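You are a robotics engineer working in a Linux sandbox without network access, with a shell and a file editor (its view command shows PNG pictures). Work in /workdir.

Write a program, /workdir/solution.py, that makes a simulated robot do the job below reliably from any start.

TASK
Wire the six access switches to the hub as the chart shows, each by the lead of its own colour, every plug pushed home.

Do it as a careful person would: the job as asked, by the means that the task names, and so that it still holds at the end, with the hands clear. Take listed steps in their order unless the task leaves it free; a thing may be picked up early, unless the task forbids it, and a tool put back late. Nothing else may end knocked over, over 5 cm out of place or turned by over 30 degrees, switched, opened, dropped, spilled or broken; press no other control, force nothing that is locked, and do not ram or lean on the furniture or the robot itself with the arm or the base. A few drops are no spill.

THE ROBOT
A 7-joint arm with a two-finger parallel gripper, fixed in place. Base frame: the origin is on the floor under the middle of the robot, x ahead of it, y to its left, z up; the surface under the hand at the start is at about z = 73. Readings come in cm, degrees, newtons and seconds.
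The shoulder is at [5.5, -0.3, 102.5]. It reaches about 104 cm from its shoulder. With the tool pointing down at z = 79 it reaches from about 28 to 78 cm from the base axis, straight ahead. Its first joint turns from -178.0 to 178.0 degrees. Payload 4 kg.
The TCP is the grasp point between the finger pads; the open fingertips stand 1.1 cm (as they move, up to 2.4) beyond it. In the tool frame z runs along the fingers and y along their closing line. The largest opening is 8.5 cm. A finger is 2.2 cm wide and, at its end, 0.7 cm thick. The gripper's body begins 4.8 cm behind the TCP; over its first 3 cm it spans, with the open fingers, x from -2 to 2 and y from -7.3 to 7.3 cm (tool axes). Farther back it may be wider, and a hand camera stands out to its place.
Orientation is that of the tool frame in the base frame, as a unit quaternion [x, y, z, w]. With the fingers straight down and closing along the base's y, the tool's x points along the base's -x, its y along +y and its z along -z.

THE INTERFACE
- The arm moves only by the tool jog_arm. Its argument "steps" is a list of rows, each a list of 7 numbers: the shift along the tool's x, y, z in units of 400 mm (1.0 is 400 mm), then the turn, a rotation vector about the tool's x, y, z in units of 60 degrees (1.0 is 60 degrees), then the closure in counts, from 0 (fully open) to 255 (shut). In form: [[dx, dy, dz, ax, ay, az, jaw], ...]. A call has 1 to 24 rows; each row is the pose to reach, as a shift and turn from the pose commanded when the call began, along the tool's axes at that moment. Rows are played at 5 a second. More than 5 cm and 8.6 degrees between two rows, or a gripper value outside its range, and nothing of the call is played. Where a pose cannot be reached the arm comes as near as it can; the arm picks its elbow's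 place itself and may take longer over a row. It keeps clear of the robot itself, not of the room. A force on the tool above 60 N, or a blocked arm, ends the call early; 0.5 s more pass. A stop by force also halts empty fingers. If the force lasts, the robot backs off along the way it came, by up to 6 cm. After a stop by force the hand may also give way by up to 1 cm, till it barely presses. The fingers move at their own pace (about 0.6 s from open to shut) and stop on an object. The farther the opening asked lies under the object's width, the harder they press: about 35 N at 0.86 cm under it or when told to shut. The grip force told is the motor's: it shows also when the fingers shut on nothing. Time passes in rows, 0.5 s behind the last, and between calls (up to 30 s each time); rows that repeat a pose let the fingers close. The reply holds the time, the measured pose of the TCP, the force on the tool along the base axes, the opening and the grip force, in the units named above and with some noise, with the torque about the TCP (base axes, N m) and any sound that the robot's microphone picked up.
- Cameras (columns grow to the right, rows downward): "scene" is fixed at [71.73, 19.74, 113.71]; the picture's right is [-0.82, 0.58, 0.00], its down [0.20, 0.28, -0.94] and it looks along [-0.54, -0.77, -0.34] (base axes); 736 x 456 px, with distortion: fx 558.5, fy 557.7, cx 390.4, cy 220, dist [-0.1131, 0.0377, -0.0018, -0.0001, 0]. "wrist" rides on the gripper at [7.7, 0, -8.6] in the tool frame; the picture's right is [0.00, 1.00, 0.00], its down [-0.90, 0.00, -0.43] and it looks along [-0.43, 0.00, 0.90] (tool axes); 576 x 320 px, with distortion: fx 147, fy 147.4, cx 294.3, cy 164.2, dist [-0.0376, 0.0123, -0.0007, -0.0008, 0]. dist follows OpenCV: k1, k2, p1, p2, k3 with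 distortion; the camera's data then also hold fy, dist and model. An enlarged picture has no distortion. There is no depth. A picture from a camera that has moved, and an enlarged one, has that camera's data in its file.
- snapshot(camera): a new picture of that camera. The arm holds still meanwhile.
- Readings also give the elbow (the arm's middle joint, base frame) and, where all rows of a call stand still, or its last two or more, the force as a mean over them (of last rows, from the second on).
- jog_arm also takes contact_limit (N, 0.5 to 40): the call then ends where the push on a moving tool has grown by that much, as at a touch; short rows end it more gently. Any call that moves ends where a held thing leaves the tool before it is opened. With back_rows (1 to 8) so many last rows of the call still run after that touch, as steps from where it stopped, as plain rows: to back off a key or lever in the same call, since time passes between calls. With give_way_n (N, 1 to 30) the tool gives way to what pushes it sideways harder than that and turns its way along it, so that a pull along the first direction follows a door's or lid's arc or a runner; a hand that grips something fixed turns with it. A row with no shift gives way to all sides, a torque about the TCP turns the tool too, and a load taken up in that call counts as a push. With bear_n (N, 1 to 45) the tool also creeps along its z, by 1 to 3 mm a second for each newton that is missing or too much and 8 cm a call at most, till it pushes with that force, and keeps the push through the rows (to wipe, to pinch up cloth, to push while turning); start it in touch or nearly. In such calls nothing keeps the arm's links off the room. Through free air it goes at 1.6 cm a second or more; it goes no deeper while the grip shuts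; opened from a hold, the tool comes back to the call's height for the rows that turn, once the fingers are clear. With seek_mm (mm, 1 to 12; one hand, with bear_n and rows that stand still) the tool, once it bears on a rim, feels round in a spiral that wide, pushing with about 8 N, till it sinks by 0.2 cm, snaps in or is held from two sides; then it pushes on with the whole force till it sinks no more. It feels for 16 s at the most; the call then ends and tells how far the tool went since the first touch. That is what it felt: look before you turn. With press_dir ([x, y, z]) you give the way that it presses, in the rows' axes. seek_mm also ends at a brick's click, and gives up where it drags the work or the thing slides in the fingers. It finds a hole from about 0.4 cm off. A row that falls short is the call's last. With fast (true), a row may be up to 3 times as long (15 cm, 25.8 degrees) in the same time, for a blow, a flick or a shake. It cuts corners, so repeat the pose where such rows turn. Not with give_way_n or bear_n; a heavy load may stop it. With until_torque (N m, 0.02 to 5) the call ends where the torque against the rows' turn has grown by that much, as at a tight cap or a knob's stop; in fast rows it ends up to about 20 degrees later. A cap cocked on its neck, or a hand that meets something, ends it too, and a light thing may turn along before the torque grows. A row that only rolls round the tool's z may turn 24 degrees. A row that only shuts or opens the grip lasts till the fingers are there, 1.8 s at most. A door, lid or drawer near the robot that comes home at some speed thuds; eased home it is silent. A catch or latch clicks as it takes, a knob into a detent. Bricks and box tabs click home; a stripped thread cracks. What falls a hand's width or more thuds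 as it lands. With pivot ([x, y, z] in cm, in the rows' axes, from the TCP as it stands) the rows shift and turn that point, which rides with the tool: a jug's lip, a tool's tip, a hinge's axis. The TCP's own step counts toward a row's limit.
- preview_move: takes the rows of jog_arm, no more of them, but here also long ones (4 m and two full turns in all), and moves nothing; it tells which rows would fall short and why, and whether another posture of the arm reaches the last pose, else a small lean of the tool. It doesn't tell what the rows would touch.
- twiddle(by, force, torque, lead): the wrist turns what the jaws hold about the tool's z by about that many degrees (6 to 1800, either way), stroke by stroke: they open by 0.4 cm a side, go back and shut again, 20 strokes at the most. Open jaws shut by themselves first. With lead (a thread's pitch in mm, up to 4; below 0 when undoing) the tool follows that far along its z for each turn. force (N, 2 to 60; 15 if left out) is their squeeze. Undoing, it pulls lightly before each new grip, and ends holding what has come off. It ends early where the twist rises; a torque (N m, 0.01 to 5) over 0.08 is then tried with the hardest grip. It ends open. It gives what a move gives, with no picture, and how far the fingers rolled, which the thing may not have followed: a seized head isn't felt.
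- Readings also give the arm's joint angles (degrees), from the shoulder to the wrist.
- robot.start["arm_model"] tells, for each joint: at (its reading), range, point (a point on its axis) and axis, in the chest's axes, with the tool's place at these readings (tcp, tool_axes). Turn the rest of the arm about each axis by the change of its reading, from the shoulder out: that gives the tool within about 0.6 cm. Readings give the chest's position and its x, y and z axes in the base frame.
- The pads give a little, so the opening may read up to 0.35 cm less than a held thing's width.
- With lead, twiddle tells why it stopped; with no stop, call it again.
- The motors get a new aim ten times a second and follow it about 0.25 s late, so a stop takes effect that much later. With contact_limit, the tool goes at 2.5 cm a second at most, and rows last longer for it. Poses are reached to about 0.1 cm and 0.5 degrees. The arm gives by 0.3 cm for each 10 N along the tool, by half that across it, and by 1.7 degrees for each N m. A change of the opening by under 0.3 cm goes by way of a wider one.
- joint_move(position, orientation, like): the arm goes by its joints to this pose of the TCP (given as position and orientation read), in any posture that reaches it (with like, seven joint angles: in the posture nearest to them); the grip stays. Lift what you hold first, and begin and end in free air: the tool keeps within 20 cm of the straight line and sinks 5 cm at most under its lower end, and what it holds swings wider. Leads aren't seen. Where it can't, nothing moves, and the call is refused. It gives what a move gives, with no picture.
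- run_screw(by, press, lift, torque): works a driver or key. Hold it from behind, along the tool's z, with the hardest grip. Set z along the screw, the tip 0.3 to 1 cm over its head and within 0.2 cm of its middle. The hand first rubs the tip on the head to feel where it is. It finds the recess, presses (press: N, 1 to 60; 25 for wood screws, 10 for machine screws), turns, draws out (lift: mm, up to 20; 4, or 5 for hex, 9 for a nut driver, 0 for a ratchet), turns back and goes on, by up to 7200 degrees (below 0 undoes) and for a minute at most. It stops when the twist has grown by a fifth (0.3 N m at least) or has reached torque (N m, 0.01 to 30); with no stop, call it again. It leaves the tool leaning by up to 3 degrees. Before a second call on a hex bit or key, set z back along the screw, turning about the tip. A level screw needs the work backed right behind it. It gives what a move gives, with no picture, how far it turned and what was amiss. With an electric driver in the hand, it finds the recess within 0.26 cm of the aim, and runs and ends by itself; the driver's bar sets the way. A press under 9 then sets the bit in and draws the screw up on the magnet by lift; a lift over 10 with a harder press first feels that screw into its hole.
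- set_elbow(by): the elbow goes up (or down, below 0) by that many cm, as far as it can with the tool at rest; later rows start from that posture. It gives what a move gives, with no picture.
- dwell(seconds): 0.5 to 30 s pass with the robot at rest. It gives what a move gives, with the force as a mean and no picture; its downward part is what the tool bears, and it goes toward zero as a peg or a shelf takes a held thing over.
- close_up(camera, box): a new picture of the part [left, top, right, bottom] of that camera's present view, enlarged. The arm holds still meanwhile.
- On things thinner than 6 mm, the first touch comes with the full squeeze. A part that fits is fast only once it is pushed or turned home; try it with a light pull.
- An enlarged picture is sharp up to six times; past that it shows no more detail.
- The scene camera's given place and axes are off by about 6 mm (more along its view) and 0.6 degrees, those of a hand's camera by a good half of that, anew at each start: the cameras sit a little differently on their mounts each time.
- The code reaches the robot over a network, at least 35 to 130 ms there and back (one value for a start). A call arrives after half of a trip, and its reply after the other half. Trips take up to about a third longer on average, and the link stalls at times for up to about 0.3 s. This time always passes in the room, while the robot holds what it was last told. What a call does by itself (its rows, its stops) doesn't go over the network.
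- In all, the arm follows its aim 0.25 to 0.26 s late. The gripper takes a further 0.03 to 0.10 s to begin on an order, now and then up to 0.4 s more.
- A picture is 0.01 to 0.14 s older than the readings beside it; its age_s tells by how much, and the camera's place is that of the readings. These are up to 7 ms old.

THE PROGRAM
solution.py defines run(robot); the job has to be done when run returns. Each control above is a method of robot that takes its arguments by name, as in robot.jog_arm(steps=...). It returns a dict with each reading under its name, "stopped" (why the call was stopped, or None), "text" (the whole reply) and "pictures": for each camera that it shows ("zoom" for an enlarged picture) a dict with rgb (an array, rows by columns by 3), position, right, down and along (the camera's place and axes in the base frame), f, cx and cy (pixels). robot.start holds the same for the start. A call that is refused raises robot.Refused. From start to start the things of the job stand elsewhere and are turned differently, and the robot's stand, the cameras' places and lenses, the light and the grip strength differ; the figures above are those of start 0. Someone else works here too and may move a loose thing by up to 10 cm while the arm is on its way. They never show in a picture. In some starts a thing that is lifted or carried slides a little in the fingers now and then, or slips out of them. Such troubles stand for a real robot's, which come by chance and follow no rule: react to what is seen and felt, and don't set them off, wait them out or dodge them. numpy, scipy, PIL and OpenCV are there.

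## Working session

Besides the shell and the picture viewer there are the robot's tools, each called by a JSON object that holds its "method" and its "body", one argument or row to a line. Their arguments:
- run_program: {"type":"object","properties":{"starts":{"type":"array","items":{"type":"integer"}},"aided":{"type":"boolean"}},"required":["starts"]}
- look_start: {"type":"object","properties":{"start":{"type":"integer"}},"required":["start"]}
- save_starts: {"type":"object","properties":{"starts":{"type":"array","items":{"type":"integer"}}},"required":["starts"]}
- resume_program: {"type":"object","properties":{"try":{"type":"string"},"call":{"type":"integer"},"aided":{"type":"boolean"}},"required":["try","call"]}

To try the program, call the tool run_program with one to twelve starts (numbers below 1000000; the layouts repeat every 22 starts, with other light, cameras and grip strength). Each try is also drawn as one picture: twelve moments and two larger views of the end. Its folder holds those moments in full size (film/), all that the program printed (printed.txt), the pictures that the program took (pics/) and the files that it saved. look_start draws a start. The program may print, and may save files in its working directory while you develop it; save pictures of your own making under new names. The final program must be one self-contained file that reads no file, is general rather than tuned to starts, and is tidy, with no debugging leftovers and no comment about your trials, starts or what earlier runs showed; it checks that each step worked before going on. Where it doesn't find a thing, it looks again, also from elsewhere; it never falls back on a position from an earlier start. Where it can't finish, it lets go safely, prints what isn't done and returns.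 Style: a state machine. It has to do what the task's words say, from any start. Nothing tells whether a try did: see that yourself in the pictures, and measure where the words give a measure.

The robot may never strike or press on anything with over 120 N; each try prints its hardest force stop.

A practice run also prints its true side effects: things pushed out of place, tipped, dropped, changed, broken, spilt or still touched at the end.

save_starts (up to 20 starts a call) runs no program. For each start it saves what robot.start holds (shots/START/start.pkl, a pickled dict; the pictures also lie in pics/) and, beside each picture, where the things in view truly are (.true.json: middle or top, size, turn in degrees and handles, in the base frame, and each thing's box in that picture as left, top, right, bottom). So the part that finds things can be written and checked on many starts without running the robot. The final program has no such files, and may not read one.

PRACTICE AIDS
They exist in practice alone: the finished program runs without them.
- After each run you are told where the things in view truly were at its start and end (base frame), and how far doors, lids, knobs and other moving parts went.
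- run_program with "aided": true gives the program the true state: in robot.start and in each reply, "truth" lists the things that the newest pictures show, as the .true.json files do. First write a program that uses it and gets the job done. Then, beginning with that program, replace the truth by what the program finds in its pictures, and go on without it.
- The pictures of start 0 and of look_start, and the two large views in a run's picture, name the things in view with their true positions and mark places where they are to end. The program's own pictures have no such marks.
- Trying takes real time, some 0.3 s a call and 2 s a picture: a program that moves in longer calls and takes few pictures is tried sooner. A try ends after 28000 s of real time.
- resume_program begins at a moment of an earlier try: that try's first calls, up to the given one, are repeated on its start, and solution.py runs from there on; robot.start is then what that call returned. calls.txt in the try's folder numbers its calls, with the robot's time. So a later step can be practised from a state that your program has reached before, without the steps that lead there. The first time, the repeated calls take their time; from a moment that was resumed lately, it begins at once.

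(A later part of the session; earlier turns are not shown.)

```bash
cd /workdir && ls && wc -l src/*.py && cat build.sh && cat e7.py && cat mkres.py
```

```text
at.py
base.py
build.sh
cal0.pkl
cam.py
camstats.npy
dev.py
e.py
e1.py
e2.py
e3.py
e4.py
e5.py
e6.py
e7.py
e8.py
ed.py
holds.pkl
kin.py
lab.py
lc.sh
lg.sh
loose.npy
mkholds.py
mkres.py
mont.py
old
pics
pm.py
res.py
runs
shots
solution.py
src
start0
sv.py
t1.py
t10.py
t11.py
t12.py
t13.py
t14.py
t15.py
t16.py
t17.py
t18.py
t19.py
t2.py
t20.py
t21.py
t22.py
t23.py
t24.py
t25.py
t26.py
t27.py
t28.py
t29.py
t3.py
t30.py
t31.py
t32.py
t33.py
t34.py
t35.py
t36.py
t37.py
t38.py
t39.py
t4.py
t40.py
t5.py
t6.py
t7.py
t8.py
t9.py
tight.npy
v
w1.py
   213 src/a_core.py
   233 src/b_arm.py
   169 src/c_row.py
   101 src/d_chart.py
   327 src/e_leads.py
   364 src/f_room.py
   695 src/g_job.py
    30 src/x_dev.py
  2132 total
#!/bin/bash
# dev build: all parts plus the logging helpers
cd /workdir; python3 - "$@" <<'PY'
import glob,sys
parts=[open(f).read().rstrip('\n')+'\n' for f in sorted(glob.glob('src/[a-x]_*.py'))]
parts+=[open(f).read() for f in sys.argv[1:]]
open('solution.py','w').write('\n\n'.join(parts))
PY
python3 -m pyflakes solution.py 2>/dev/null || python3 -c "import ast;ast.parse(open('solution.py').read())"
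def run(robot):
    job = resumed(robot)
    job.rank = lambda colour: 0 if colour == 2 else 50
    choose = job.choose
    def limited():
        state = choose()
        return state if state is State.FREE else State.DONE
    job.choose = limited
    job.run(State.SURVEY)
"""mkres.py RUN -> res.py: resumed(robot) gives a Job with that run's bench, chart and mount"""
from dev import *
run=sys.argv[1]; c=printed(run,'chart')
open('/workdir/res.py','w').write(f'''
class Proxy:
    def __init__(self, robot):
        self._robot = robot
        a, b = robot.snapshot(camera="scene"), robot.snapshot(camera="wrist")
        self.start = {{"chest position": [0, 0, 102.48], **robot.start, **b, "pictures": {{**a["pictures"], **b["pictures"]}}, "arm_model": {{"point": [[{pickle.load(open('/workdir/shots/%d/start.pkl'%(int(run.split('start')[1])%22),'rb'))['arm_model']['point'][0][0]}]]}}}}
    def __getattr__(self, name): return getattr(self._robot, name)
def resumed(robot):
    job = Job(Proxy(robot))
    job.arm.mount = np.array({printed(run,'mount').tolist()})
    job.bench = Bench({printed(run,'sockets').tolist()})
    job.chart = Chart({c[:3].tolist()}, {c[3]}); job.chart.wiring = {{0:1,2:3,3:0,4:2,1:5,5:4}}
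    job.room = Room(job.bench, job.chart, set(), [np.zeros((1, 3))] * 6)
    log("sockets", job.bench.sockets.tolist()); log("mount", job.arm.mount.tolist()); log("chart", {c.tolist()})
    return job
''')
```

```bash
cd /workdir && cat src/g_job.py
```

```text
# ---------------------------------------------------------------- the job

class State(Enum):
    FIND_ROW = auto()
    MEASURE_SOCKETS = auto()
    READ_CHART = auto()
    SURVEY = auto()
    CHOOSE = auto()
    PICK = auto()
    PINCH = auto()
    FREE = auto()
    CARRY = auto()
    INSERT = auto()
    RELEASE = auto()
    PUT_DOWN = auto()
    INSPECT = auto()
    SEAT = auto()
    UNPLUG = auto()
    PARK = auto()
    DONE = auto()


# Where the pin is tried, along and across the hand's lean; the camera tells the first less well.
DABS = ((0, 0), (0.17, 0), (-0.17, 0), (0, 0.16), (0, -0.16), (0.34, 0), (-0.34, 0), (0.2, 0.16), (-0.2, -0.16),
        (0.2, -0.16), (-0.2, 0.16))


def socket_name(index):
    return f"hub socket {index + 1}" if index < 6 else f"the {COLOURS[index - 6]} switch"


def row_frame(caps, shoulder):
    """The middle of a row of caps, its direction, and the direction away from the robot."""
    points = np.array(list(caps.values()))
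    middle = points.mean(0)
    across = np.linalg.svd(points - middle)[2][0]
    away = np.cross(UP, across)
    sign = np.sign(away @ (middle - shoulder))
    return middle, sign * across, sign * away


class Job:
    """Each state is a method of the same name that returns the next state."""

    def __init__(self, robot):
        self.robot, self.arm = robot, Arm(robot)
        self.scene = View(robot.start["pictures"]["scene"])
        self.bench = self.chart = self.leads = self.room = None
        self.colour = self.plug = self.socket = self.grasp = self.held = self.lifted = self.berth = None
        self.plugged, self.doubtful, self.checked, self.unproven = {}, set(), set(), set()
        self.setbacks = Counter()
        self.tried = []

    def run(self, state=State.FIND_ROW):
        while state is not State.DONE:
            log("STATE", state.name, clock(self.arm))
            try:
                state = getattr(self, state.name.lower())()
            except Exception as error:
                log("EXCEPTION", __import__("traceback").format_exc())
                print(f"The step {state.name} broke off: {error}")
                state = self.recover(state)

    def recover(self, state):
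        """Lets go safely after a step has broken off; returns the state to go on with."""
        if state is State.PARK:
            return State.DONE
        if state in (State.CARRY, State.INSERT):
            return State.PUT_DOWN
        if state in (State.PICK, State.PINCH, State.FREE, State.RELEASE, State.PUT_DOWN, State.SEAT, State.UNPLUG):
            self.back_off(RELEASE_WIDTH)
        if not self.again("errors", 5):
            return State.PARK
        return State.SURVEY if self.chart else State.FIND_ROW

    def again(self, what, times):
        """Counts a repetition; True while there have been no more than so many."""
        self.setbacks[what] += 1
        return self.setbacks[what] <= times

    def travel(self, goal, *then, height=None):
        """Goes up, across above the leads and down to a pose, in a posture that also suits the poses after it."""
        arm = self.arm
        if height is None:
            height = max(TABLE_Z + 15, self.room.top + 5 if self.room else 0)
        behind = [(arm.pose, arm.joints)]
        for pose, joints in plan_route(arm, self.chart, goal, arm.best_posture(goal, *then)[0], height):
            if not (arm.swing(pose, joints) or arm.go(pose, limit=6)) or np.linalg.norm(arm.force) > 8:
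                log("TRAVEL FAILED", len(behind), arm.reply["stopped"], arm.pose.place, pose.place, goal.place, arm.joints, joints, arm.force)
                for step in reversed(behind):
                    arm.swing(*step)
                return False
            behind.append((pose, joints))
        return True

    def scene_view(self):
        return View(self.robot.snapshot(camera="scene")["pictures"]["scene"])

    # ------------------------------------------------------------ getting to know the bench

    def find_row(self):
        arm = self.arm
        caps = find_caps(self.scene, TABLE_Z)
        for yaw, tilt, distance in ((0, 10, 38), (0, 0, 44), (25, 18, 40), (-25, 18, 40), (0, 25, 42)):
            if len(caps) < 2:
                caps = self.scan_for_caps()
            if len(caps) < 2:
                break
            middle, _, away = row_frame(caps, arm.shoulder)
            pose = arm.aimed_at(middle, heading(away) + yaw, tilt, distance)
            self.travel(arm.within_reach(pose), height=TABLE_Z + 28)
            caps = in_line({**caps, **find_caps(arm.snapshot(), TABLE_Z)})
            if len(caps) == len(COLOURS):
                self.bench = self.rough_bench(caps, yaw, tilt)
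                if self.bench:
                    return State.MEASURE_SOCKETS
        print("The switches and the hub were not found.")
        return State.PARK

    def scan_for_caps(self):
        arm, caps = self.arm, {}
        for bearing in heading(arm.pose.place - arm.shoulder) + np.array([0, -35, 35, 70]):
            place = np.r_[(arm.shoulder + 38 * level(bearing))[:2], TABLE_Z + 36]
            self.travel(Pose(place, tool_axes(bearing, 10)), height=place[2])
            caps = max(caps, in_line({**caps, **find_caps(arm.snapshot(), TABLE_Z)}), key=len)
        return caps

    def rough_bench(self, caps, yaw, tilt):
        arm = self.arm
        middle, across, away = row_frame(caps, arm.shoulder)
        self.travel(arm.within_reach(arm.aimed_at(middle, heading(away) + yaw, tilt, 33)))
        view = arm.close_up(box_around([middle - 12 * across, middle + 12 * across], 5))
        hub = find_hub(view, middle + (HUB_HEIGHT - CAP_HEIGHT) * UP, across)
        if hub is None:
            return None
        sockets = {}
        for side in (-1, 1):
            group = {colour: cap for colour, cap in caps.items() if side * (cap - middle) @ across > 0}
            view = arm.close_up(box_around(list(group.values()), 7))
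            for colour, cap in group.items():
                guess = cap + CAP_TO_SOCKET * away + (BLOCK_HEIGHT - CAP_HEIGHT) * UP
                found = find_socket(view, guess, colour, 2.5)
                sockets[colour] = guess if found is None else found
        return Bench([*hub, *(sockets[colour] for colour in range(len(COLOURS)))])

    def measure_sockets(self):
        arm, bench = self.arm, self.bench
        groups = bench.groups()
        spread = 15 * self.setbacks["sockets"]
        for group, yaw, tilt in ((0, 0, 0), (0, 70, 15), (1, 80, -10), (1, 0, -12), (2, 10, 0), (2, -75, 15),
                                 (1, -90, 30)):
            pose = arm.aimed_at(bench.sockets[groups[group]].mean(0), heading(bench.away) + yaw + spread, tilt, 23)
            pose = arm.within_reach(pose)
            if arm.strain(pose) < 1 and self.travel(pose, height=TABLE_Z + 12):
                before = arm.pose  # dev
                arm.jog([arm.pose])
                log("settle", (arm.pose.place - before.place).round(2), before.turn_to(arm.pose).round(2), (pose.place - before.place).round(2), arm.joints.round())
                for sockets in (bench.sockets[group] for group in groups):
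                    wide = arm.wide_view()
                    if wide.sees(sockets.mean(0), 20) and unit(wide.place - sockets.mean(0))[2] > 0.55:
                        bench.look(arm.close_up(box_around(sockets, 2)), 1.2)
        if len(bench.sightings) >= 25:
            arm.mount, misses = bench.adjust(arm.mount)
            log("calib", len(misses), misses.mean(), misses.max(), [bench.times_seen(k) for k in range(12)])
            log("sockets", bench.sockets.tolist())
            log("mount", arm.mount.tolist())
            if np.median(misses) < 0.04:
                return State.READ_CHART
        if self.again("sockets", 2):
            return State.FIND_ROW
        print("The sockets could not be measured.")
        return State.PARK

    def read_chart(self):
        arm, bench = self.arm, self.bench
        self.scene = self.scene_view()
        box = [bench.point(x, y, z) for x in (-36, 26) for y, z in ((28, 0), (46, 24))]
        for yaw, tilt, distance in ((0, 50, 42), (20, 45, 38), (-20, 45, 38), (0, 35, 45)):
            pose = arm.aimed_at(bench.point(-5, 38, 13), heading(bench.away) + yaw, tilt, distance)
            self.travel(arm.within_reach(pose))
            self.chart = read_chart(arm.mosaic(box, 3.6), bench)
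            if self.chart:
                break
        else:
            self.chart = read_chart(View(zoom_on(self.robot, "scene", self.scene, box)), bench)
        if self.chart is None:
            print("The chart could not be read.")
            return State.PARK
        log("chart", [*map(float, self.chart.foot), heading(self.chart.across)])
        log("wiring", self.chart.wiring)
        return State.SURVEY

    # ------------------------------------------------------------ deciding

    def survey(self):
        arm, bench = self.arm, self.bench
        if self.chart.has_moved(self.scene, self.scene_view()) and self.again("chart", 3):
            return State.READ_CHART
        stations = [Pose.holding(arm.lens_place, bench.point(across, away, 39), heading(bench.away), tilt)
                    for across, away, tilt in ((-17, 4, 14), (0, 22, -4), (15, 4, 14))]
        if np.linalg.norm(stations[2].place - arm.pose.place) < np.linalg.norm(stations[0].place - arm.pose.place):
            stations.reverse()
        views = []
        for station in stations:
            if not self.travel(arm.within_reach(station)):
                return State.SURVEY if self.again("travel", 4) else State.PARK
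            views.append(arm.mosaic([bench.point(x, y) for x in (-46, 46) for y in (-13, 35)]))
        keep_survey(self, views)
        self.doubtful = {index for index in self.plugged if socket_is_bare(views, bench.sockets[index])}
        self.leads = Leads(views, bench, self.chart)
        self.room = Room(bench, self.chart, set(self.plugged), self.leads.points)
        return State.CHOOSE

    def open_sockets(self, colour):
        """The sockets that a lead has yet to go into, its switch's first."""
        return [index for index in (6 + colour, self.chart.wiring[colour]) if index not in self.plugged]

    def loose_plugs(self, colour):
        standing = [self.bench.sockets[index] for index, own in self.plugged.items() if own == colour]
        plugs = [plug for plug in self.leads.plugs[colour]
                 if all(distance_to_segment(plug.middle, socket, socket + 3 * UP) > 1.0 for socket in standing)]
        return [settled(plug, self.bench.table_z, 0.3) for plug in plugs]

    def anchor(self, colour):
        """Where the other end of a lead is held by a socket, or None."""
        return next((self.bench.sockets[index] + (BARREL_LENGTH + RELIEF_LENGTH) * UP
                     for index, own in self.plugged.items() if own == colour), None)

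    def is_astray(self, colour):
        """Whether a lead that is not yet begun lies over the row, where others would pin it down."""
        _, away, height = self.bench.local(self.leads.lines[colour]).T
        return self.anchor(colour) is None and self.setbacks["astray", colour] < 4 \
            and np.sum(away < np.where(height > 1.8, 4.0, 1.5)) > 1

    def blocker(self, socket):
        """The hub socket of another lead whose cable lies on this socket, or None."""
        mouth = self.bench.sockets[socket] + CABLE_RADIUS * UP
        return next((index for index, own in self.plugged.items()
                     if index < 6 and self.room.trees[own].query(mouth)[0] < 0.7), None)

    def rank(self, colour):
        """Low for the lead that should come next: one astray, one begun, else the nearest that lies under no other.

        A lead whose sockets are close together waits, as its slack may fall over other sockets.
        """
        bench = self.bench
        distance = np.mean(np.abs(bench.local(self.room.cables[colour])[:, 1]))
        covers = sum(bool(self.open_sockets(other)) for other in self.leads.covered_by[colour])
        slack = np.linalg.norm(bench.sockets[6 + colour] - bench.sockets[self.chart.wiring[colour]]) < 11
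        return 0.15 * distance + 3 * covers + 2.8 * slack + 1.2 * self.setbacks[colour] \
            + 9 * len(self.open_sockets(colour)) - 20 * self.is_astray(colour)

    def choose(self):
        if len(self.plugged) == len(self.bench.sockets):
            self.doubtful = set(self.plugged)
        if self.doubtful - self.checked:
            return State.INSPECT
        if len(self.plugged) == len(self.bench.sockets) or not self.again("rounds", 70):
            return State.PARK
        least, best = np.inf, None
        for rank, colour in sorted((self.rank(colour), colour) for colour in range(len(COLOURS))
                                   if self.open_sockets(colour) and len(self.leads.lines[colour])):
            log("  rank", COLOURS[colour], round(rank, 1), self.leads.covered_by[colour])
            for cost, *move in self.moves_for(colour, least - rank):
                if rank + cost < least:
                    least, best, self.colour = rank + cost, move, colour
        if best is None:
            return State.SURVEY if self.again("no move", 2) else State.PARK
        state, self.plug, self.socket, self.grasp = best
        self.setbacks["astray", self.colour] += self.is_astray(self.colour)
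        log("chosen", state.name, COLOURS[self.colour], self.bench.local(self.grasp.pose.place).round(1), "to", self.socket, "cost", round(self.grasp.cost, 2), "tilt", round(self.grasp.pose.tilt))
        return state

    def plan_pick(self, room, plug, socket):
        """The best grasp of a plug for this socket; with no socket, for shifting it."""
        if socket is None:
            return plan_shallow_grasp(self.arm, room, plug)
        return plan_grasp(self.arm, room, plug, hold_costs(plan_berths(self.arm, room, socket, plug.colour)))

    def plan_put_down(self, colour, taken_at, held):
        """Where to lay an end of a lead that was taken with the hand at this pose, or None."""
        anchor = self.anchor(colour)
        ends = self.leads.lines[colour][[0, -1]] if anchor is None else [anchor]
        other_end = max(ends, key=lambda end: np.linalg.norm(end - taken_at.place))
        return plan_laying(self.arm, self.room, held, held.carried_to(taken_at), other_end, anchor is not None)

    def options_for(self, colour):
        """What might be done next with a lead, the likeliest first: rows of penalty, state, plug and socket.

        The end towards its switch goes first, since the other way round the cable curls about the hub's plug.  An end
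        that can't be taken for plugging is shifted; so is one that is astray, or that would be dragged into the chart.
        The last resort is to pull a plug out again.
        """
        sockets, outward = self.open_sockets(colour), self.outward(colour)
        plugs = sorted(self.loose_plugs(colour)[:len(sockets)], key=lambda plug: -plug.middle @ outward)
< truncated lines 296-406 >
...k."""
        arm = self.arm
        arm.grip(width)
        arm.go(arm.pose.shifted(4 * UP), step=1)
        self.withdraw()
        return State.SURVEY

    def pick(self):
        arm, table_z = self.arm, self.bench.table_z
        self.tried.append(self.plug.middle)
        arm.grip(self.grasp.width)
        views = self.look_closely(self.plug, self.grasp)
        plug = views and fit_loose_plug(views, self.plug)
        if plug: log("refit", (plug.middle - self.plug.middle).round(2), "z", round(plug.middle[2] - table_z, 2), "pitch", round(plug.pitch, 1), "yaw", round(wrap(heading(plug.way) - heading(self.plug.way)), 1), "fit", round(plug.score, 2))  # dev
        if not plug or plug.score < 0.55:
            self.setback("the plug is not where it was seen")
            return State.SURVEY
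        room = self.room.with_cables(cables_near(views, plug.middle, table_z))
        grasp = self.plan_pick(room, settled(plug, table_z, 0.13), self.socket)
        log("regrasp", grasp and (float(round(grasp.cost, 2)), float(round(grasp.width, 1)), round(grasp.pose.tilt)))
        if grasp is None or grasp.cost > self.grasp.cost + 2:
            self.setback("there is no room for the fingers")
            return State.SURVEY
        if not self.take(grasp):
            return self.back_off(grasp.width)
        if abs(arm.width - 2 * BARREL_RADIUS) > 0.15:
            self.setback("the fingers did not shut on the plug alone")
            return self.back_off(grasp.width)
        self.lift(grasp)
        if self.socket is None:
            log("shallow", arm.width)
            return State.PUT_DOWN
        self.measure_hold(self.held)
        self.lifted, self.setbacks["attempts"] = self.held, 0
        return State.CARRY

    def pinch(self):
        arm, grasp = self.arm, self.grasp
        self.tried.append(grasp.pose.to_base(FINGER_CORNER * UP))
        arm.grip(grasp.width)
        if not self.travel(grasp.pose.shifted(8 * UP), grasp.pose) or not self.take(grasp):
            return self.back_off(grasp.width)
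        log("pinched", arm.width)
        if arm.width < 0.6 * CABLE_RADIUS:
            self.setback("the fingers missed the cable")
            return self.back_off(grasp.width)
        self.lift(grasp)
        return State.PUT_DOWN

    def free(self):
        """Draws a cable out from under the chart's card.  A plain pull would tow the chart, so the fingers wind it.

        After a whole turn the plug is laid in front of the chart; after less, farther out, with room for a better grasp.
        """
        arm, chart, grasp = self.arm, self.chart, self.grasp
        path, short = winding_path(arm, self.room, grasp)
        self.setbacks["free", self.colour] += 1
        arm.grip(grasp.width)
        if not self.travel(grasp.pose.shifted(8 * UP), grasp.pose, *path) or not self.take(grasp):
            return self.back_off(grasp.width)
        log("freeing grip", arm.width, arm.joints.round(), arm.force); peek(self, "00")
        wound = [arm.pose]
        for pose in path:
            if not (self.holds_plug() and arm.go(pose, step=0.5)):
                break
            wound.append(pose)
            log("wind", len(wound), arm.force, (np.array(arm.reply["torque"]) @ arm.pose.axes).round(2), arm.width, arm.joints.round()); (len(wound) % 3 == 1 or pose is path[-1]) and peek(self, f"{len(wound):02d}")
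        if not self.holds_plug():
            self.setback("the plug slipped out")
        whole = short + 10 * (len(path) - len(wound)) < 30
        shift = 6 * chart.forward if whole else 3.5 * chart.side_of(grasp.pose.place) * chart.across
        for count, pose in enumerate(reversed(wound)):
            arm.go(pose.shifted(count / len(path) * shift + 0.1 * UP), step=0.5)
            count % 4 == 0 and log("unwind", count, arm.force, arm.width, arm.joints.round()); count % 10 == 9 and peek(self, f"u{count:02d}")
        state = self.back_off(grasp.width)
        peek(self, "z")
        return state

    def holds_plug(self):
        return self.arm.width > 2 * BARREL_RADIUS - 0.3

    def measure_hold(self, expected, steady=True):
        """Measures how the plug sits in the fingers; False if it isn't seen there."""
        arm = self.arm
        guess = expected.carried_to(arm.pose)
        plug = fit_held_plug(arm.close_up([guess.at(2.3), guess.at(-4.3)]), guess, arm.pose.axes[:, 1], steady)
        log_hold(arm, guess, plug)  # dev
        if plug:
            self.held = plug.seen_from(arm.pose)
        return plug is not None

    # ------------------------------------------------------------ plugging it in

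    def carry(self):
        arm, bench = self.arm, self.bench
        berth = plan_plugging(arm, self.room, self.socket, self.held)
        if berth is None or not self.again("attempts", 3):
            self.setback("the plug did not go in" if berth else "there is no way to stand over its socket", 4)
            self.setbacks["refused", self.socket] += 1
            return State.PUT_DOWN
        self.berth = berth.pose
        waiting = stand_off(bench, self.berth).shifted((self.setbacks["attempts"] - 1) * UP)
        arrived = self.travel(waiting, self.berth, self.berth.backed(5), height=bench.table_z + 15)
        log("berth lean", round(wrap(self.berth.yaw - heading(bench.away))), "tilt", round(self.berth.tilt), "cost", round(berth.cost, 2), arm.joints.round())
        if not self.holds_plug():
            self.setback("the plug slipped out")
            return self.back_off(3.0)
        return State.INSERT if arrived else State.CARRY

    def gap(self):
        """How far the held plug's face is above its socket."""
        return self.held.carried_to(self.arm.pose).face[2] - self.bench.sockets[self.socket, 2]

    def pin_at(self, offset):
        """The hand that has the plug upright with the tip of its pin that far from the socket's middle."""
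        pose = plugging_pose(self.bench.sockets[self.socket] + offset, self.held, self.berth.yaw)
        return pose.shifted(-PIN_LENGTH * pose.axes @ self.held.way)

    def find_hole(self):
        """Brings the pin in from the side and dabs it on the socket, then around it, till it sinks in."""
        arm, yaw = self.arm, self.berth.yaw
        arm.go(self.pin_at(2.5 * self.bench.away + 0.7 * UP), self.pin_at(0.7 * UP), step=1)
        for ahead, aside in DABS:
            self.steer(self.pin_at(ahead * level(yaw) + aside * level(yaw + 90) + 0.3 * UP), self.held.at(PIN_LENGTH), 0.05)
            arm.press(6, 8)
            log("dab", ahead, aside, round(self.gap(), 2), ((arm.pose.to_base(self.held.at(PIN_LENGTH)) - self.bench.sockets[self.socket]) @ np.array([level(yaw), level(yaw + 90)]).T).round(2), arm.force)
            if self.gap() < PIN_LENGTH - 0.35:
                return True
            arm.go(arm.pose.shifted(0.6 * UP))
        return False

    def push_home(self):
        """Pushes the held plug down, harder if it isn't home at once; True if it was heard to snap in."""
        arm = self.arm
        arm.heard = ""
        for force in (14, 21):
            arm.press(force, 8)
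            log("push", round(self.gap(), 2), ((self.held.carried_to(arm.pose).face - self.bench.sockets[self.socket]) @ np.array([level(self.berth.yaw), level(self.berth.yaw + 90)]).T).round(2), arm.force, arm.heard)
            if "snap" in arm.heard and self.gap() < 0.04:
                break
        return "snap" in arm.heard

    def insert(self):
        arm = self.arm
        if not self.measure_hold(self.lifted, steady=self.setbacks["attempts"] != 2):
            return State.CARRY
        berth = plugging_pose(self.bench.sockets[self.socket], self.held, self.berth.yaw)
        if self.room.hand_clearance([berth], arm.width, self.socket) < 0.15 or arm.strain(berth) >= 1:
            log("berth unfit")
            return State.CARRY
        if self.find_hole() and self.push_home():
            self.plugged[self.socket] = self.colour
            return State.RELEASE
        film(self, f"failed{self.setbacks['attempts']}")
        arm.go(arm.pose.shifted(2.5 * UP), step=0.5)
        return State.CARRY

    def release(self):
        arm = self.arm
        arm.grip(RELEASE_WIDTH)
        arm.go(arm.pose.backed(1), step=0.5)
        arm.go(arm.pose.backed(5), step=0.5, limit=5)
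        socket = self.bench.sockets[self.socket]  # dev
        log("released", arm.force, arm.reply["stopped"], "gap", standing_gap(arm.close_up([socket - 1.5 * UP, socket + 5.5 * UP]), socket, self.colour))
        film(self, "released")
        self.withdraw()
        return State.SURVEY

    def withdraw(self):
        """Lifts the hand out of the leads; where one of them holds it, it goes back and tries from a little aside."""
        arm, bench, start = self.arm, self.bench, self.arm.pose
        for shift in (0 * UP, -6 * start.axes[:, 2], 3 * UP - 6 * bench.away, 2 * UP + 6 * bench.across,
                      2 * UP - 6 * bench.across):
            aside = start.shifted(shift)
            if not shift.any() or arm.strain(aside) < 1 and self.room.hand_clearance([aside], arm.width) > 0.5:
                above = arm.within_reach(aside.shifted((bench.table_z + 26 - aside.place[2]) * UP))
                if arm.go(aside, above, step=2, limit=6) or not arm.stopped:
                    return
                log("SNAGGED", shift, bench.local(arm.pose.place), arm.force, arm.reply["stopped"])
                film(self, f"snagged{shift.sum():.0f}")
                arm.go(start, step=2)

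    def put_down(self):
        arm, bench, anchor = self.arm, self.bench, self.anchor(self.colour)
        pose = self.plan_put_down(self.colour, self.grasp.pose, self.held)
        lift = np.clip(overhang(self.held) + 9, 11, 24 if anchor is None else 16)
        log("lay", pose and (bench.local(pose.place).round(1), round(wrap(pose.yaw - heading(bench.across)))), "over", round(overhang(self.held), 1))
        if pose and self.travel(pose.shifted(3 * UP), pose, height=bench.table_z + lift):
            arm.go(pose.shifted(0.1 * UP), step=0.4, limit=4)
        state = self.back_off(3.0)
        film(self, "laid")
        return state

    # ------------------------------------------------------------ finishing

    def measure_gaps(self, group):
        """How far the plugs in these sockets stand out; one that no view shows well is left out."""
        arm, bench, gaps = self.arm, self.bench, {}
        target = bench.sockets[group].mean(0) + 2 * UP
        stations = []
        for lean, tilt in product(range(-120, 121, 15), (-35, -25, -10)):
            pose = arm.aimed_at(target, heading(bench.away) + lean, tilt, 24)
            if arm.strain(pose) < 0.9 and self.room.hand_clearance([pose], arm.width) > 2:
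                stations.append((abs(lean) / 40 + (tilt + 35) / 15 + 5 * self.room.brush([pose], arm.width), pose))
        for _ in range(4):
            if len(gaps) == len(group) or not stations:
                break
            pose = min(stations, key=lambda station: station[0])[1]
            stations = [station for station in stations if abs(wrap(station[1].yaw - pose.yaw)) > 20]
            if not self.travel(pose):
                continue
            for index in set(group) - set(gaps):
                socket = bench.sockets[index]
                gap = standing_gap(arm.close_up([socket - 1.5 * UP, socket + 5.5 * UP]), socket, self.plugged[index])
                if gap is not None:
                    gaps[index] = gap
            log("inspect", round(wrap(pose.yaw - heading(bench.away))), round(pose.tilt), {int(k): round(float(g), 2) for k, g in gaps.items()})
        return gaps

    def inspect(self):
        for group in self.bench.groups():
            group = [index for index in group if index in self.doubtful - self.checked]
            gaps = self.measure_gaps(group) if group else {}
            for index in group:
                self.unproven.discard(index)
                if gaps.get(index, np.inf) > SEATED_GAP:
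                    self.socket, self.colour = index, self.plugged[index]
                    self.grasp = best_berth(self.arm, self.room, index, self.colour)
                    if self.grasp and self.again(("seat", index), 2 if index in gaps else 1):
                        self.grasp.pose = self.grasp.pose.shifted(gaps.get(index, 0) * UP)
                        return State.SEAT
                    self.unproven.add(index)
                self.checked.add(index)
        return State.CHOOSE

    def take_standing(self):
        """Shuts the fingers on the plug that stands in the socket; False if they don't get there or find none."""
        arm, self.held, self.berth = self.arm, self.grasp.held, self.grasp.pose
        self.checked.clear()
        arm.grip(RELEASE_WIDTH)
        if not self.travel(self.berth.backed(6), self.berth):
            return False
        self.steer(self.berth.backed(2), FINGER_CORNER, 0.1)
        if not arm.go(self.berth, step=0.4, limit=6):
            log("seat stopped", (arm.pose.place - self.berth.place).round(2), arm.force)
            return False
        arm.grip(0)
        log("seat", self.socket, arm.width)
        if not self.holds_plug():
            self.setback("a plug has come out")
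            del self.plugged[self.socket]
        return self.holds_plug()

    def seat(self):
        """Pushes on a plug that stands out of its socket or is not seen there."""
        if self.take_standing():
            self.push_home()
        return State.RELEASE

    def unplug(self):
        """Pulls a plug out again, to free its own lead or the socket of another, which then comes first."""
        arm, colour = self.arm, self.plugged[self.socket]
        self.setbacks["unplug", self.socket] += 1
        self.setbacks[colour] = self.setbacks[self.colour] + 4 * (colour != self.colour)
        self.colour = colour
        if not self.take_standing():
            return State.RELEASE
        arm.go(arm.pose.shifted(3 * UP), step=0.3)
        log("unplugged", arm.width, arm.force)
        if not self.holds_plug():
            self.setback("the fingers slipped off the plug")
            return State.RELEASE
        self.measure_hold(self.held)
        del self.plugged[self.socket]
        return State.PUT_DOWN

    def park(self):
        arm = self.arm
        bearing = heading((self.bench.origin if self.bench else arm.pose.place) - arm.shoulder)
        self.travel(Pose(np.r_[(arm.shoulder + 40 * level(bearing))[:2], TABLE_Z + 34], tool_axes(bearing, 0)))
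        log("home", sorted(self.plugged))
        missing = [socket_name(index) for index in range(2 * len(COLOURS)) if index not in self.plugged]
        print(f"Not done: no plug in {', '.join(missing)}." if missing else "All six leads are plugged in.")
        for index in self.unproven & set(self.plugged):
            print(f"The plug in {socket_name(index)} is not seen to be home.")
        return State.DONE


def run(robot):
    Job(robot).run()
```

```bash
cd /workdir && sed -n 290,410p src/g_job.py
```

```text
        The end towards its switch goes first, since the other way round the cable curls about the hub's plug.  An end
        that can't be taken for plugging is shifted; so is one that is astray, or that would be dragged into the chart.
        The last resort is to pull a plug out again.
        """
        sockets, outward = self.open_sockets(colour), self.outward(colour)
        plugs = sorted(self.loose_plugs(colour)[:len(sockets)], key=lambda plug: -plug.middle @ outward)
        if len(plugs) < len(sockets) and plugs and (plugs[0].middle - self.room.cables[colour].mean(0)) @ outward < 0:
            plugs.insert(0, None)
        first, second = [*plugs, None, None][:2]
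        if self.chart.catches(self.room.cables[colour]):
            return [(4, State.FREE, plug, None) for plug in plugs
                    if plug and abs((plug.middle - self.chart.foot) @ self.chart.across) > CHART_WIDTH / 2]
        if second and self.chart.is_behind(second.middle):
            return [(2.5, State.PICK, second, None), (3, State.PINCH, second, None), (8, State.PICK, first, sockets[0])]
        if first and self.chart.is_behind(first.middle):
            second = None
        shifts = [(2.5, State.PICK, first, None), (3, State.PINCH, first, None)]
        if self.is_astray(colour):
            return [*shifts, (7, State.PICK, second, None)]
        if self.setbacks["refused", sockets[0]] and self.blocker(sockets[0]) is not None:
            return [(0, State.UNPLUG, None, self.blocker(sockets[0])), (4, State.PICK, first, sockets[0])]
        return [(0, State.PICK, first, sockets[0]), *shifts, (8, State.PICK, second, sockets[-1]),
                *((9, State.UNPLUG, None, index) for index, own in self.plugged.items() if own == colour)]

    def outward(self, colour):
        """The direction in which the end of a lead lies that is to be taken first."""
        bench = self.bench
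        return -bench.away if self.is_astray(colour) else np.sign(bench.local(bench.sockets[6 + colour])[0]) * bench.across

    def moves_for(self, colour, budget):
        """The options for a lead that can be carried out for less than `budget`: cost, state, plug, socket, grasp."""
        arm, room, moves = self.arm, self.room, []
        for penalty, state, plug, socket in self.options_for(colour):
            if penalty >= min([budget, *(move[0] for move in moves)]):
                break
            if state is State.UNPLUG:
                grasp = self.setbacks["unplug", socket] < 2 and best_berth(arm, room, socket, self.plugged[socket])
            elif state is State.FREE:
                grasp = self.setbacks["free", colour] < 3 and plan_freeing(arm, room, plug)
            elif state is State.PINCH:
                grasp = plan_pinch(arm, room, colour, self.cable_from(colour, plug), self.anchor(colour), self.tried)
            else:
                grasp = plug and self.plan_pick(room, plug, socket)
                penalty += 1.5 * sum(np.linalg.norm(plug.middle - place) < 1 for place in self.tried) if grasp else 0
            log("  move", COLOURS[colour], penalty, state.name, plug and state is State.PICK and (self.bench.local(plug.middle).round(1), round(wrap(heading(plug.way) - heading(self.bench.across))), round(plug.pitch)), grasp and (round(float(grasp.width), 1), round(float(grasp.cost), 2), round(float(overhang(grasp.held)), 1)))
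            if grasp and (socket is not None or state is State.FREE or self.plan_put_down(colour, grasp.pose, grasp.held)):
                moves.append((penalty + grasp.cost, state, plug, socket, grasp))
        return moves

    def cable_from(self, colour, plug):
        """The line of a lead's cable from this plug on; with no plug, from the end that is to be taken next."""
        points, line, anchor = self.room.cables[colour], self.leads.lines[colour], self.anchor(colour)
        if plug:
            return trace_cable(points[distance_to_segment(points, plug.face, plug.tail) > 1.0], plug.tail)
        if anchor is not None:
            return trace_cable(points, anchor)[::-1]
        return line if (line[0] - line[-1]) @ self.outward(colour) > 0 else line[::-1]

    # ------------------------------------------------------------ taking a plug

    def setback(self, why, weight=1):
        print(f"{COLOURS[self.colour]} lead: {why}")
        self.setbacks[self.colour] += weight

    def steer(self, pose, point, tolerance):
        """Goes to a pose, and trims it till this point of the tool frame is where it should be."""
        arm = self.arm
        arm.go(pose, step=1.5)
        for _ in range(10):
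            miss = pose.to_base(point) - arm.pose.to_base(point)
            if np.linalg.norm(miss * [1, 1, 0.4]) < tolerance:
                return True
            arm.go(arm.pose.shifted(0.8 * miss) if arm.pose.is_near(pose, 1, 0.8) else pose)
        return np.linalg.norm(miss) < 3 * tolerance

    def look_closely(self, plug, grasp):
        """Two close views of a plug, from either side of it and above the leads; None if the hand can't get there."""
        arm, room = self.arm, self.room
        for height in (8, 11, 14, 18, 22):
            back = max((height + 13) * np.tan(np.radians(grasp.pose.tilt - 29)) - 4, 4)
            over = grasp.pose.shifted(height * UP - back * level(grasp.pose.yaw))
            poses = [over.shifted(aside * level(over.yaw + 90)) for aside in (-7, -3.5, 0, 3.5, 7)]
            poses = [pose for pose in poses if arm.strain(pose, grasp.pose) < 1
                     and room.hand_clearance([pose], grasp.width) > 0.8]
            if room.brush([*poses, grasp.pose.shifted(height * UP)], grasp.width) < 0.1:
                break
        poses = sorted(poses[:1] + poses[-1:], key=lambda pose: np.linalg.norm(pose.place - arm.pose.place))
        views = []
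        for pose in poses or [grasp.pose.shifted(height * UP)]:
            if not (arm.go(pose) if views else self.travel(pose, *poses, grasp.pose)):
                return None
            views.append(arm.close_up(box_around([plug.face, plug.tail], 2.3)))
        log("look", height, len(poses), arm.joints.round())
        return views

    def take(self, grasp):
        """Brings the open fingers down on a lead and shuts them; False if something is in their way."""
        arm = self.arm
        self.checked.clear()
        if abs(arm.width - grasp.width) > 0.15:
            arm.grip(grasp.width)
        arm.go(grasp.pose.shifted((arm.pose.place[2] - grasp.pose.place[2]) * UP), grasp.pose.shifted(3 * UP), step=2.5)
        if self.steer(grasp.pose.shifted(1.3 * UP), FINGER_CORNER, 0.1):
            arm.go(arm.pose.shifted((grasp.pose.place[2] - arm.pose.place[2] - 0.03) * UP), step=0.3, limit=3)
        log("down", (arm.pose.place - grasp.pose.place).round(2), "w", arm.width, round(grasp.width, 1), arm.force, bool(arm.reply["stopped"]))
        if arm.pose.place[2] > grasp.pose.place[2] + 0.25:
            self.setback("something is in the fingers' way")
            return False
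        arm.grip(0)
        return True

    def lift(self, grasp):
        self.grasp, self.held = grasp, grasp.held
        self.arm.go(self.arm.pose.shifted(4 * UP), step=1)

    def back_off(self, width):
        """Opens the fingers and draws them back."""
        arm = self.arm
        arm.grip(width)
        arm.go(arm.pose.shifted(4 * UP), step=1)
        self.withdraw()
```

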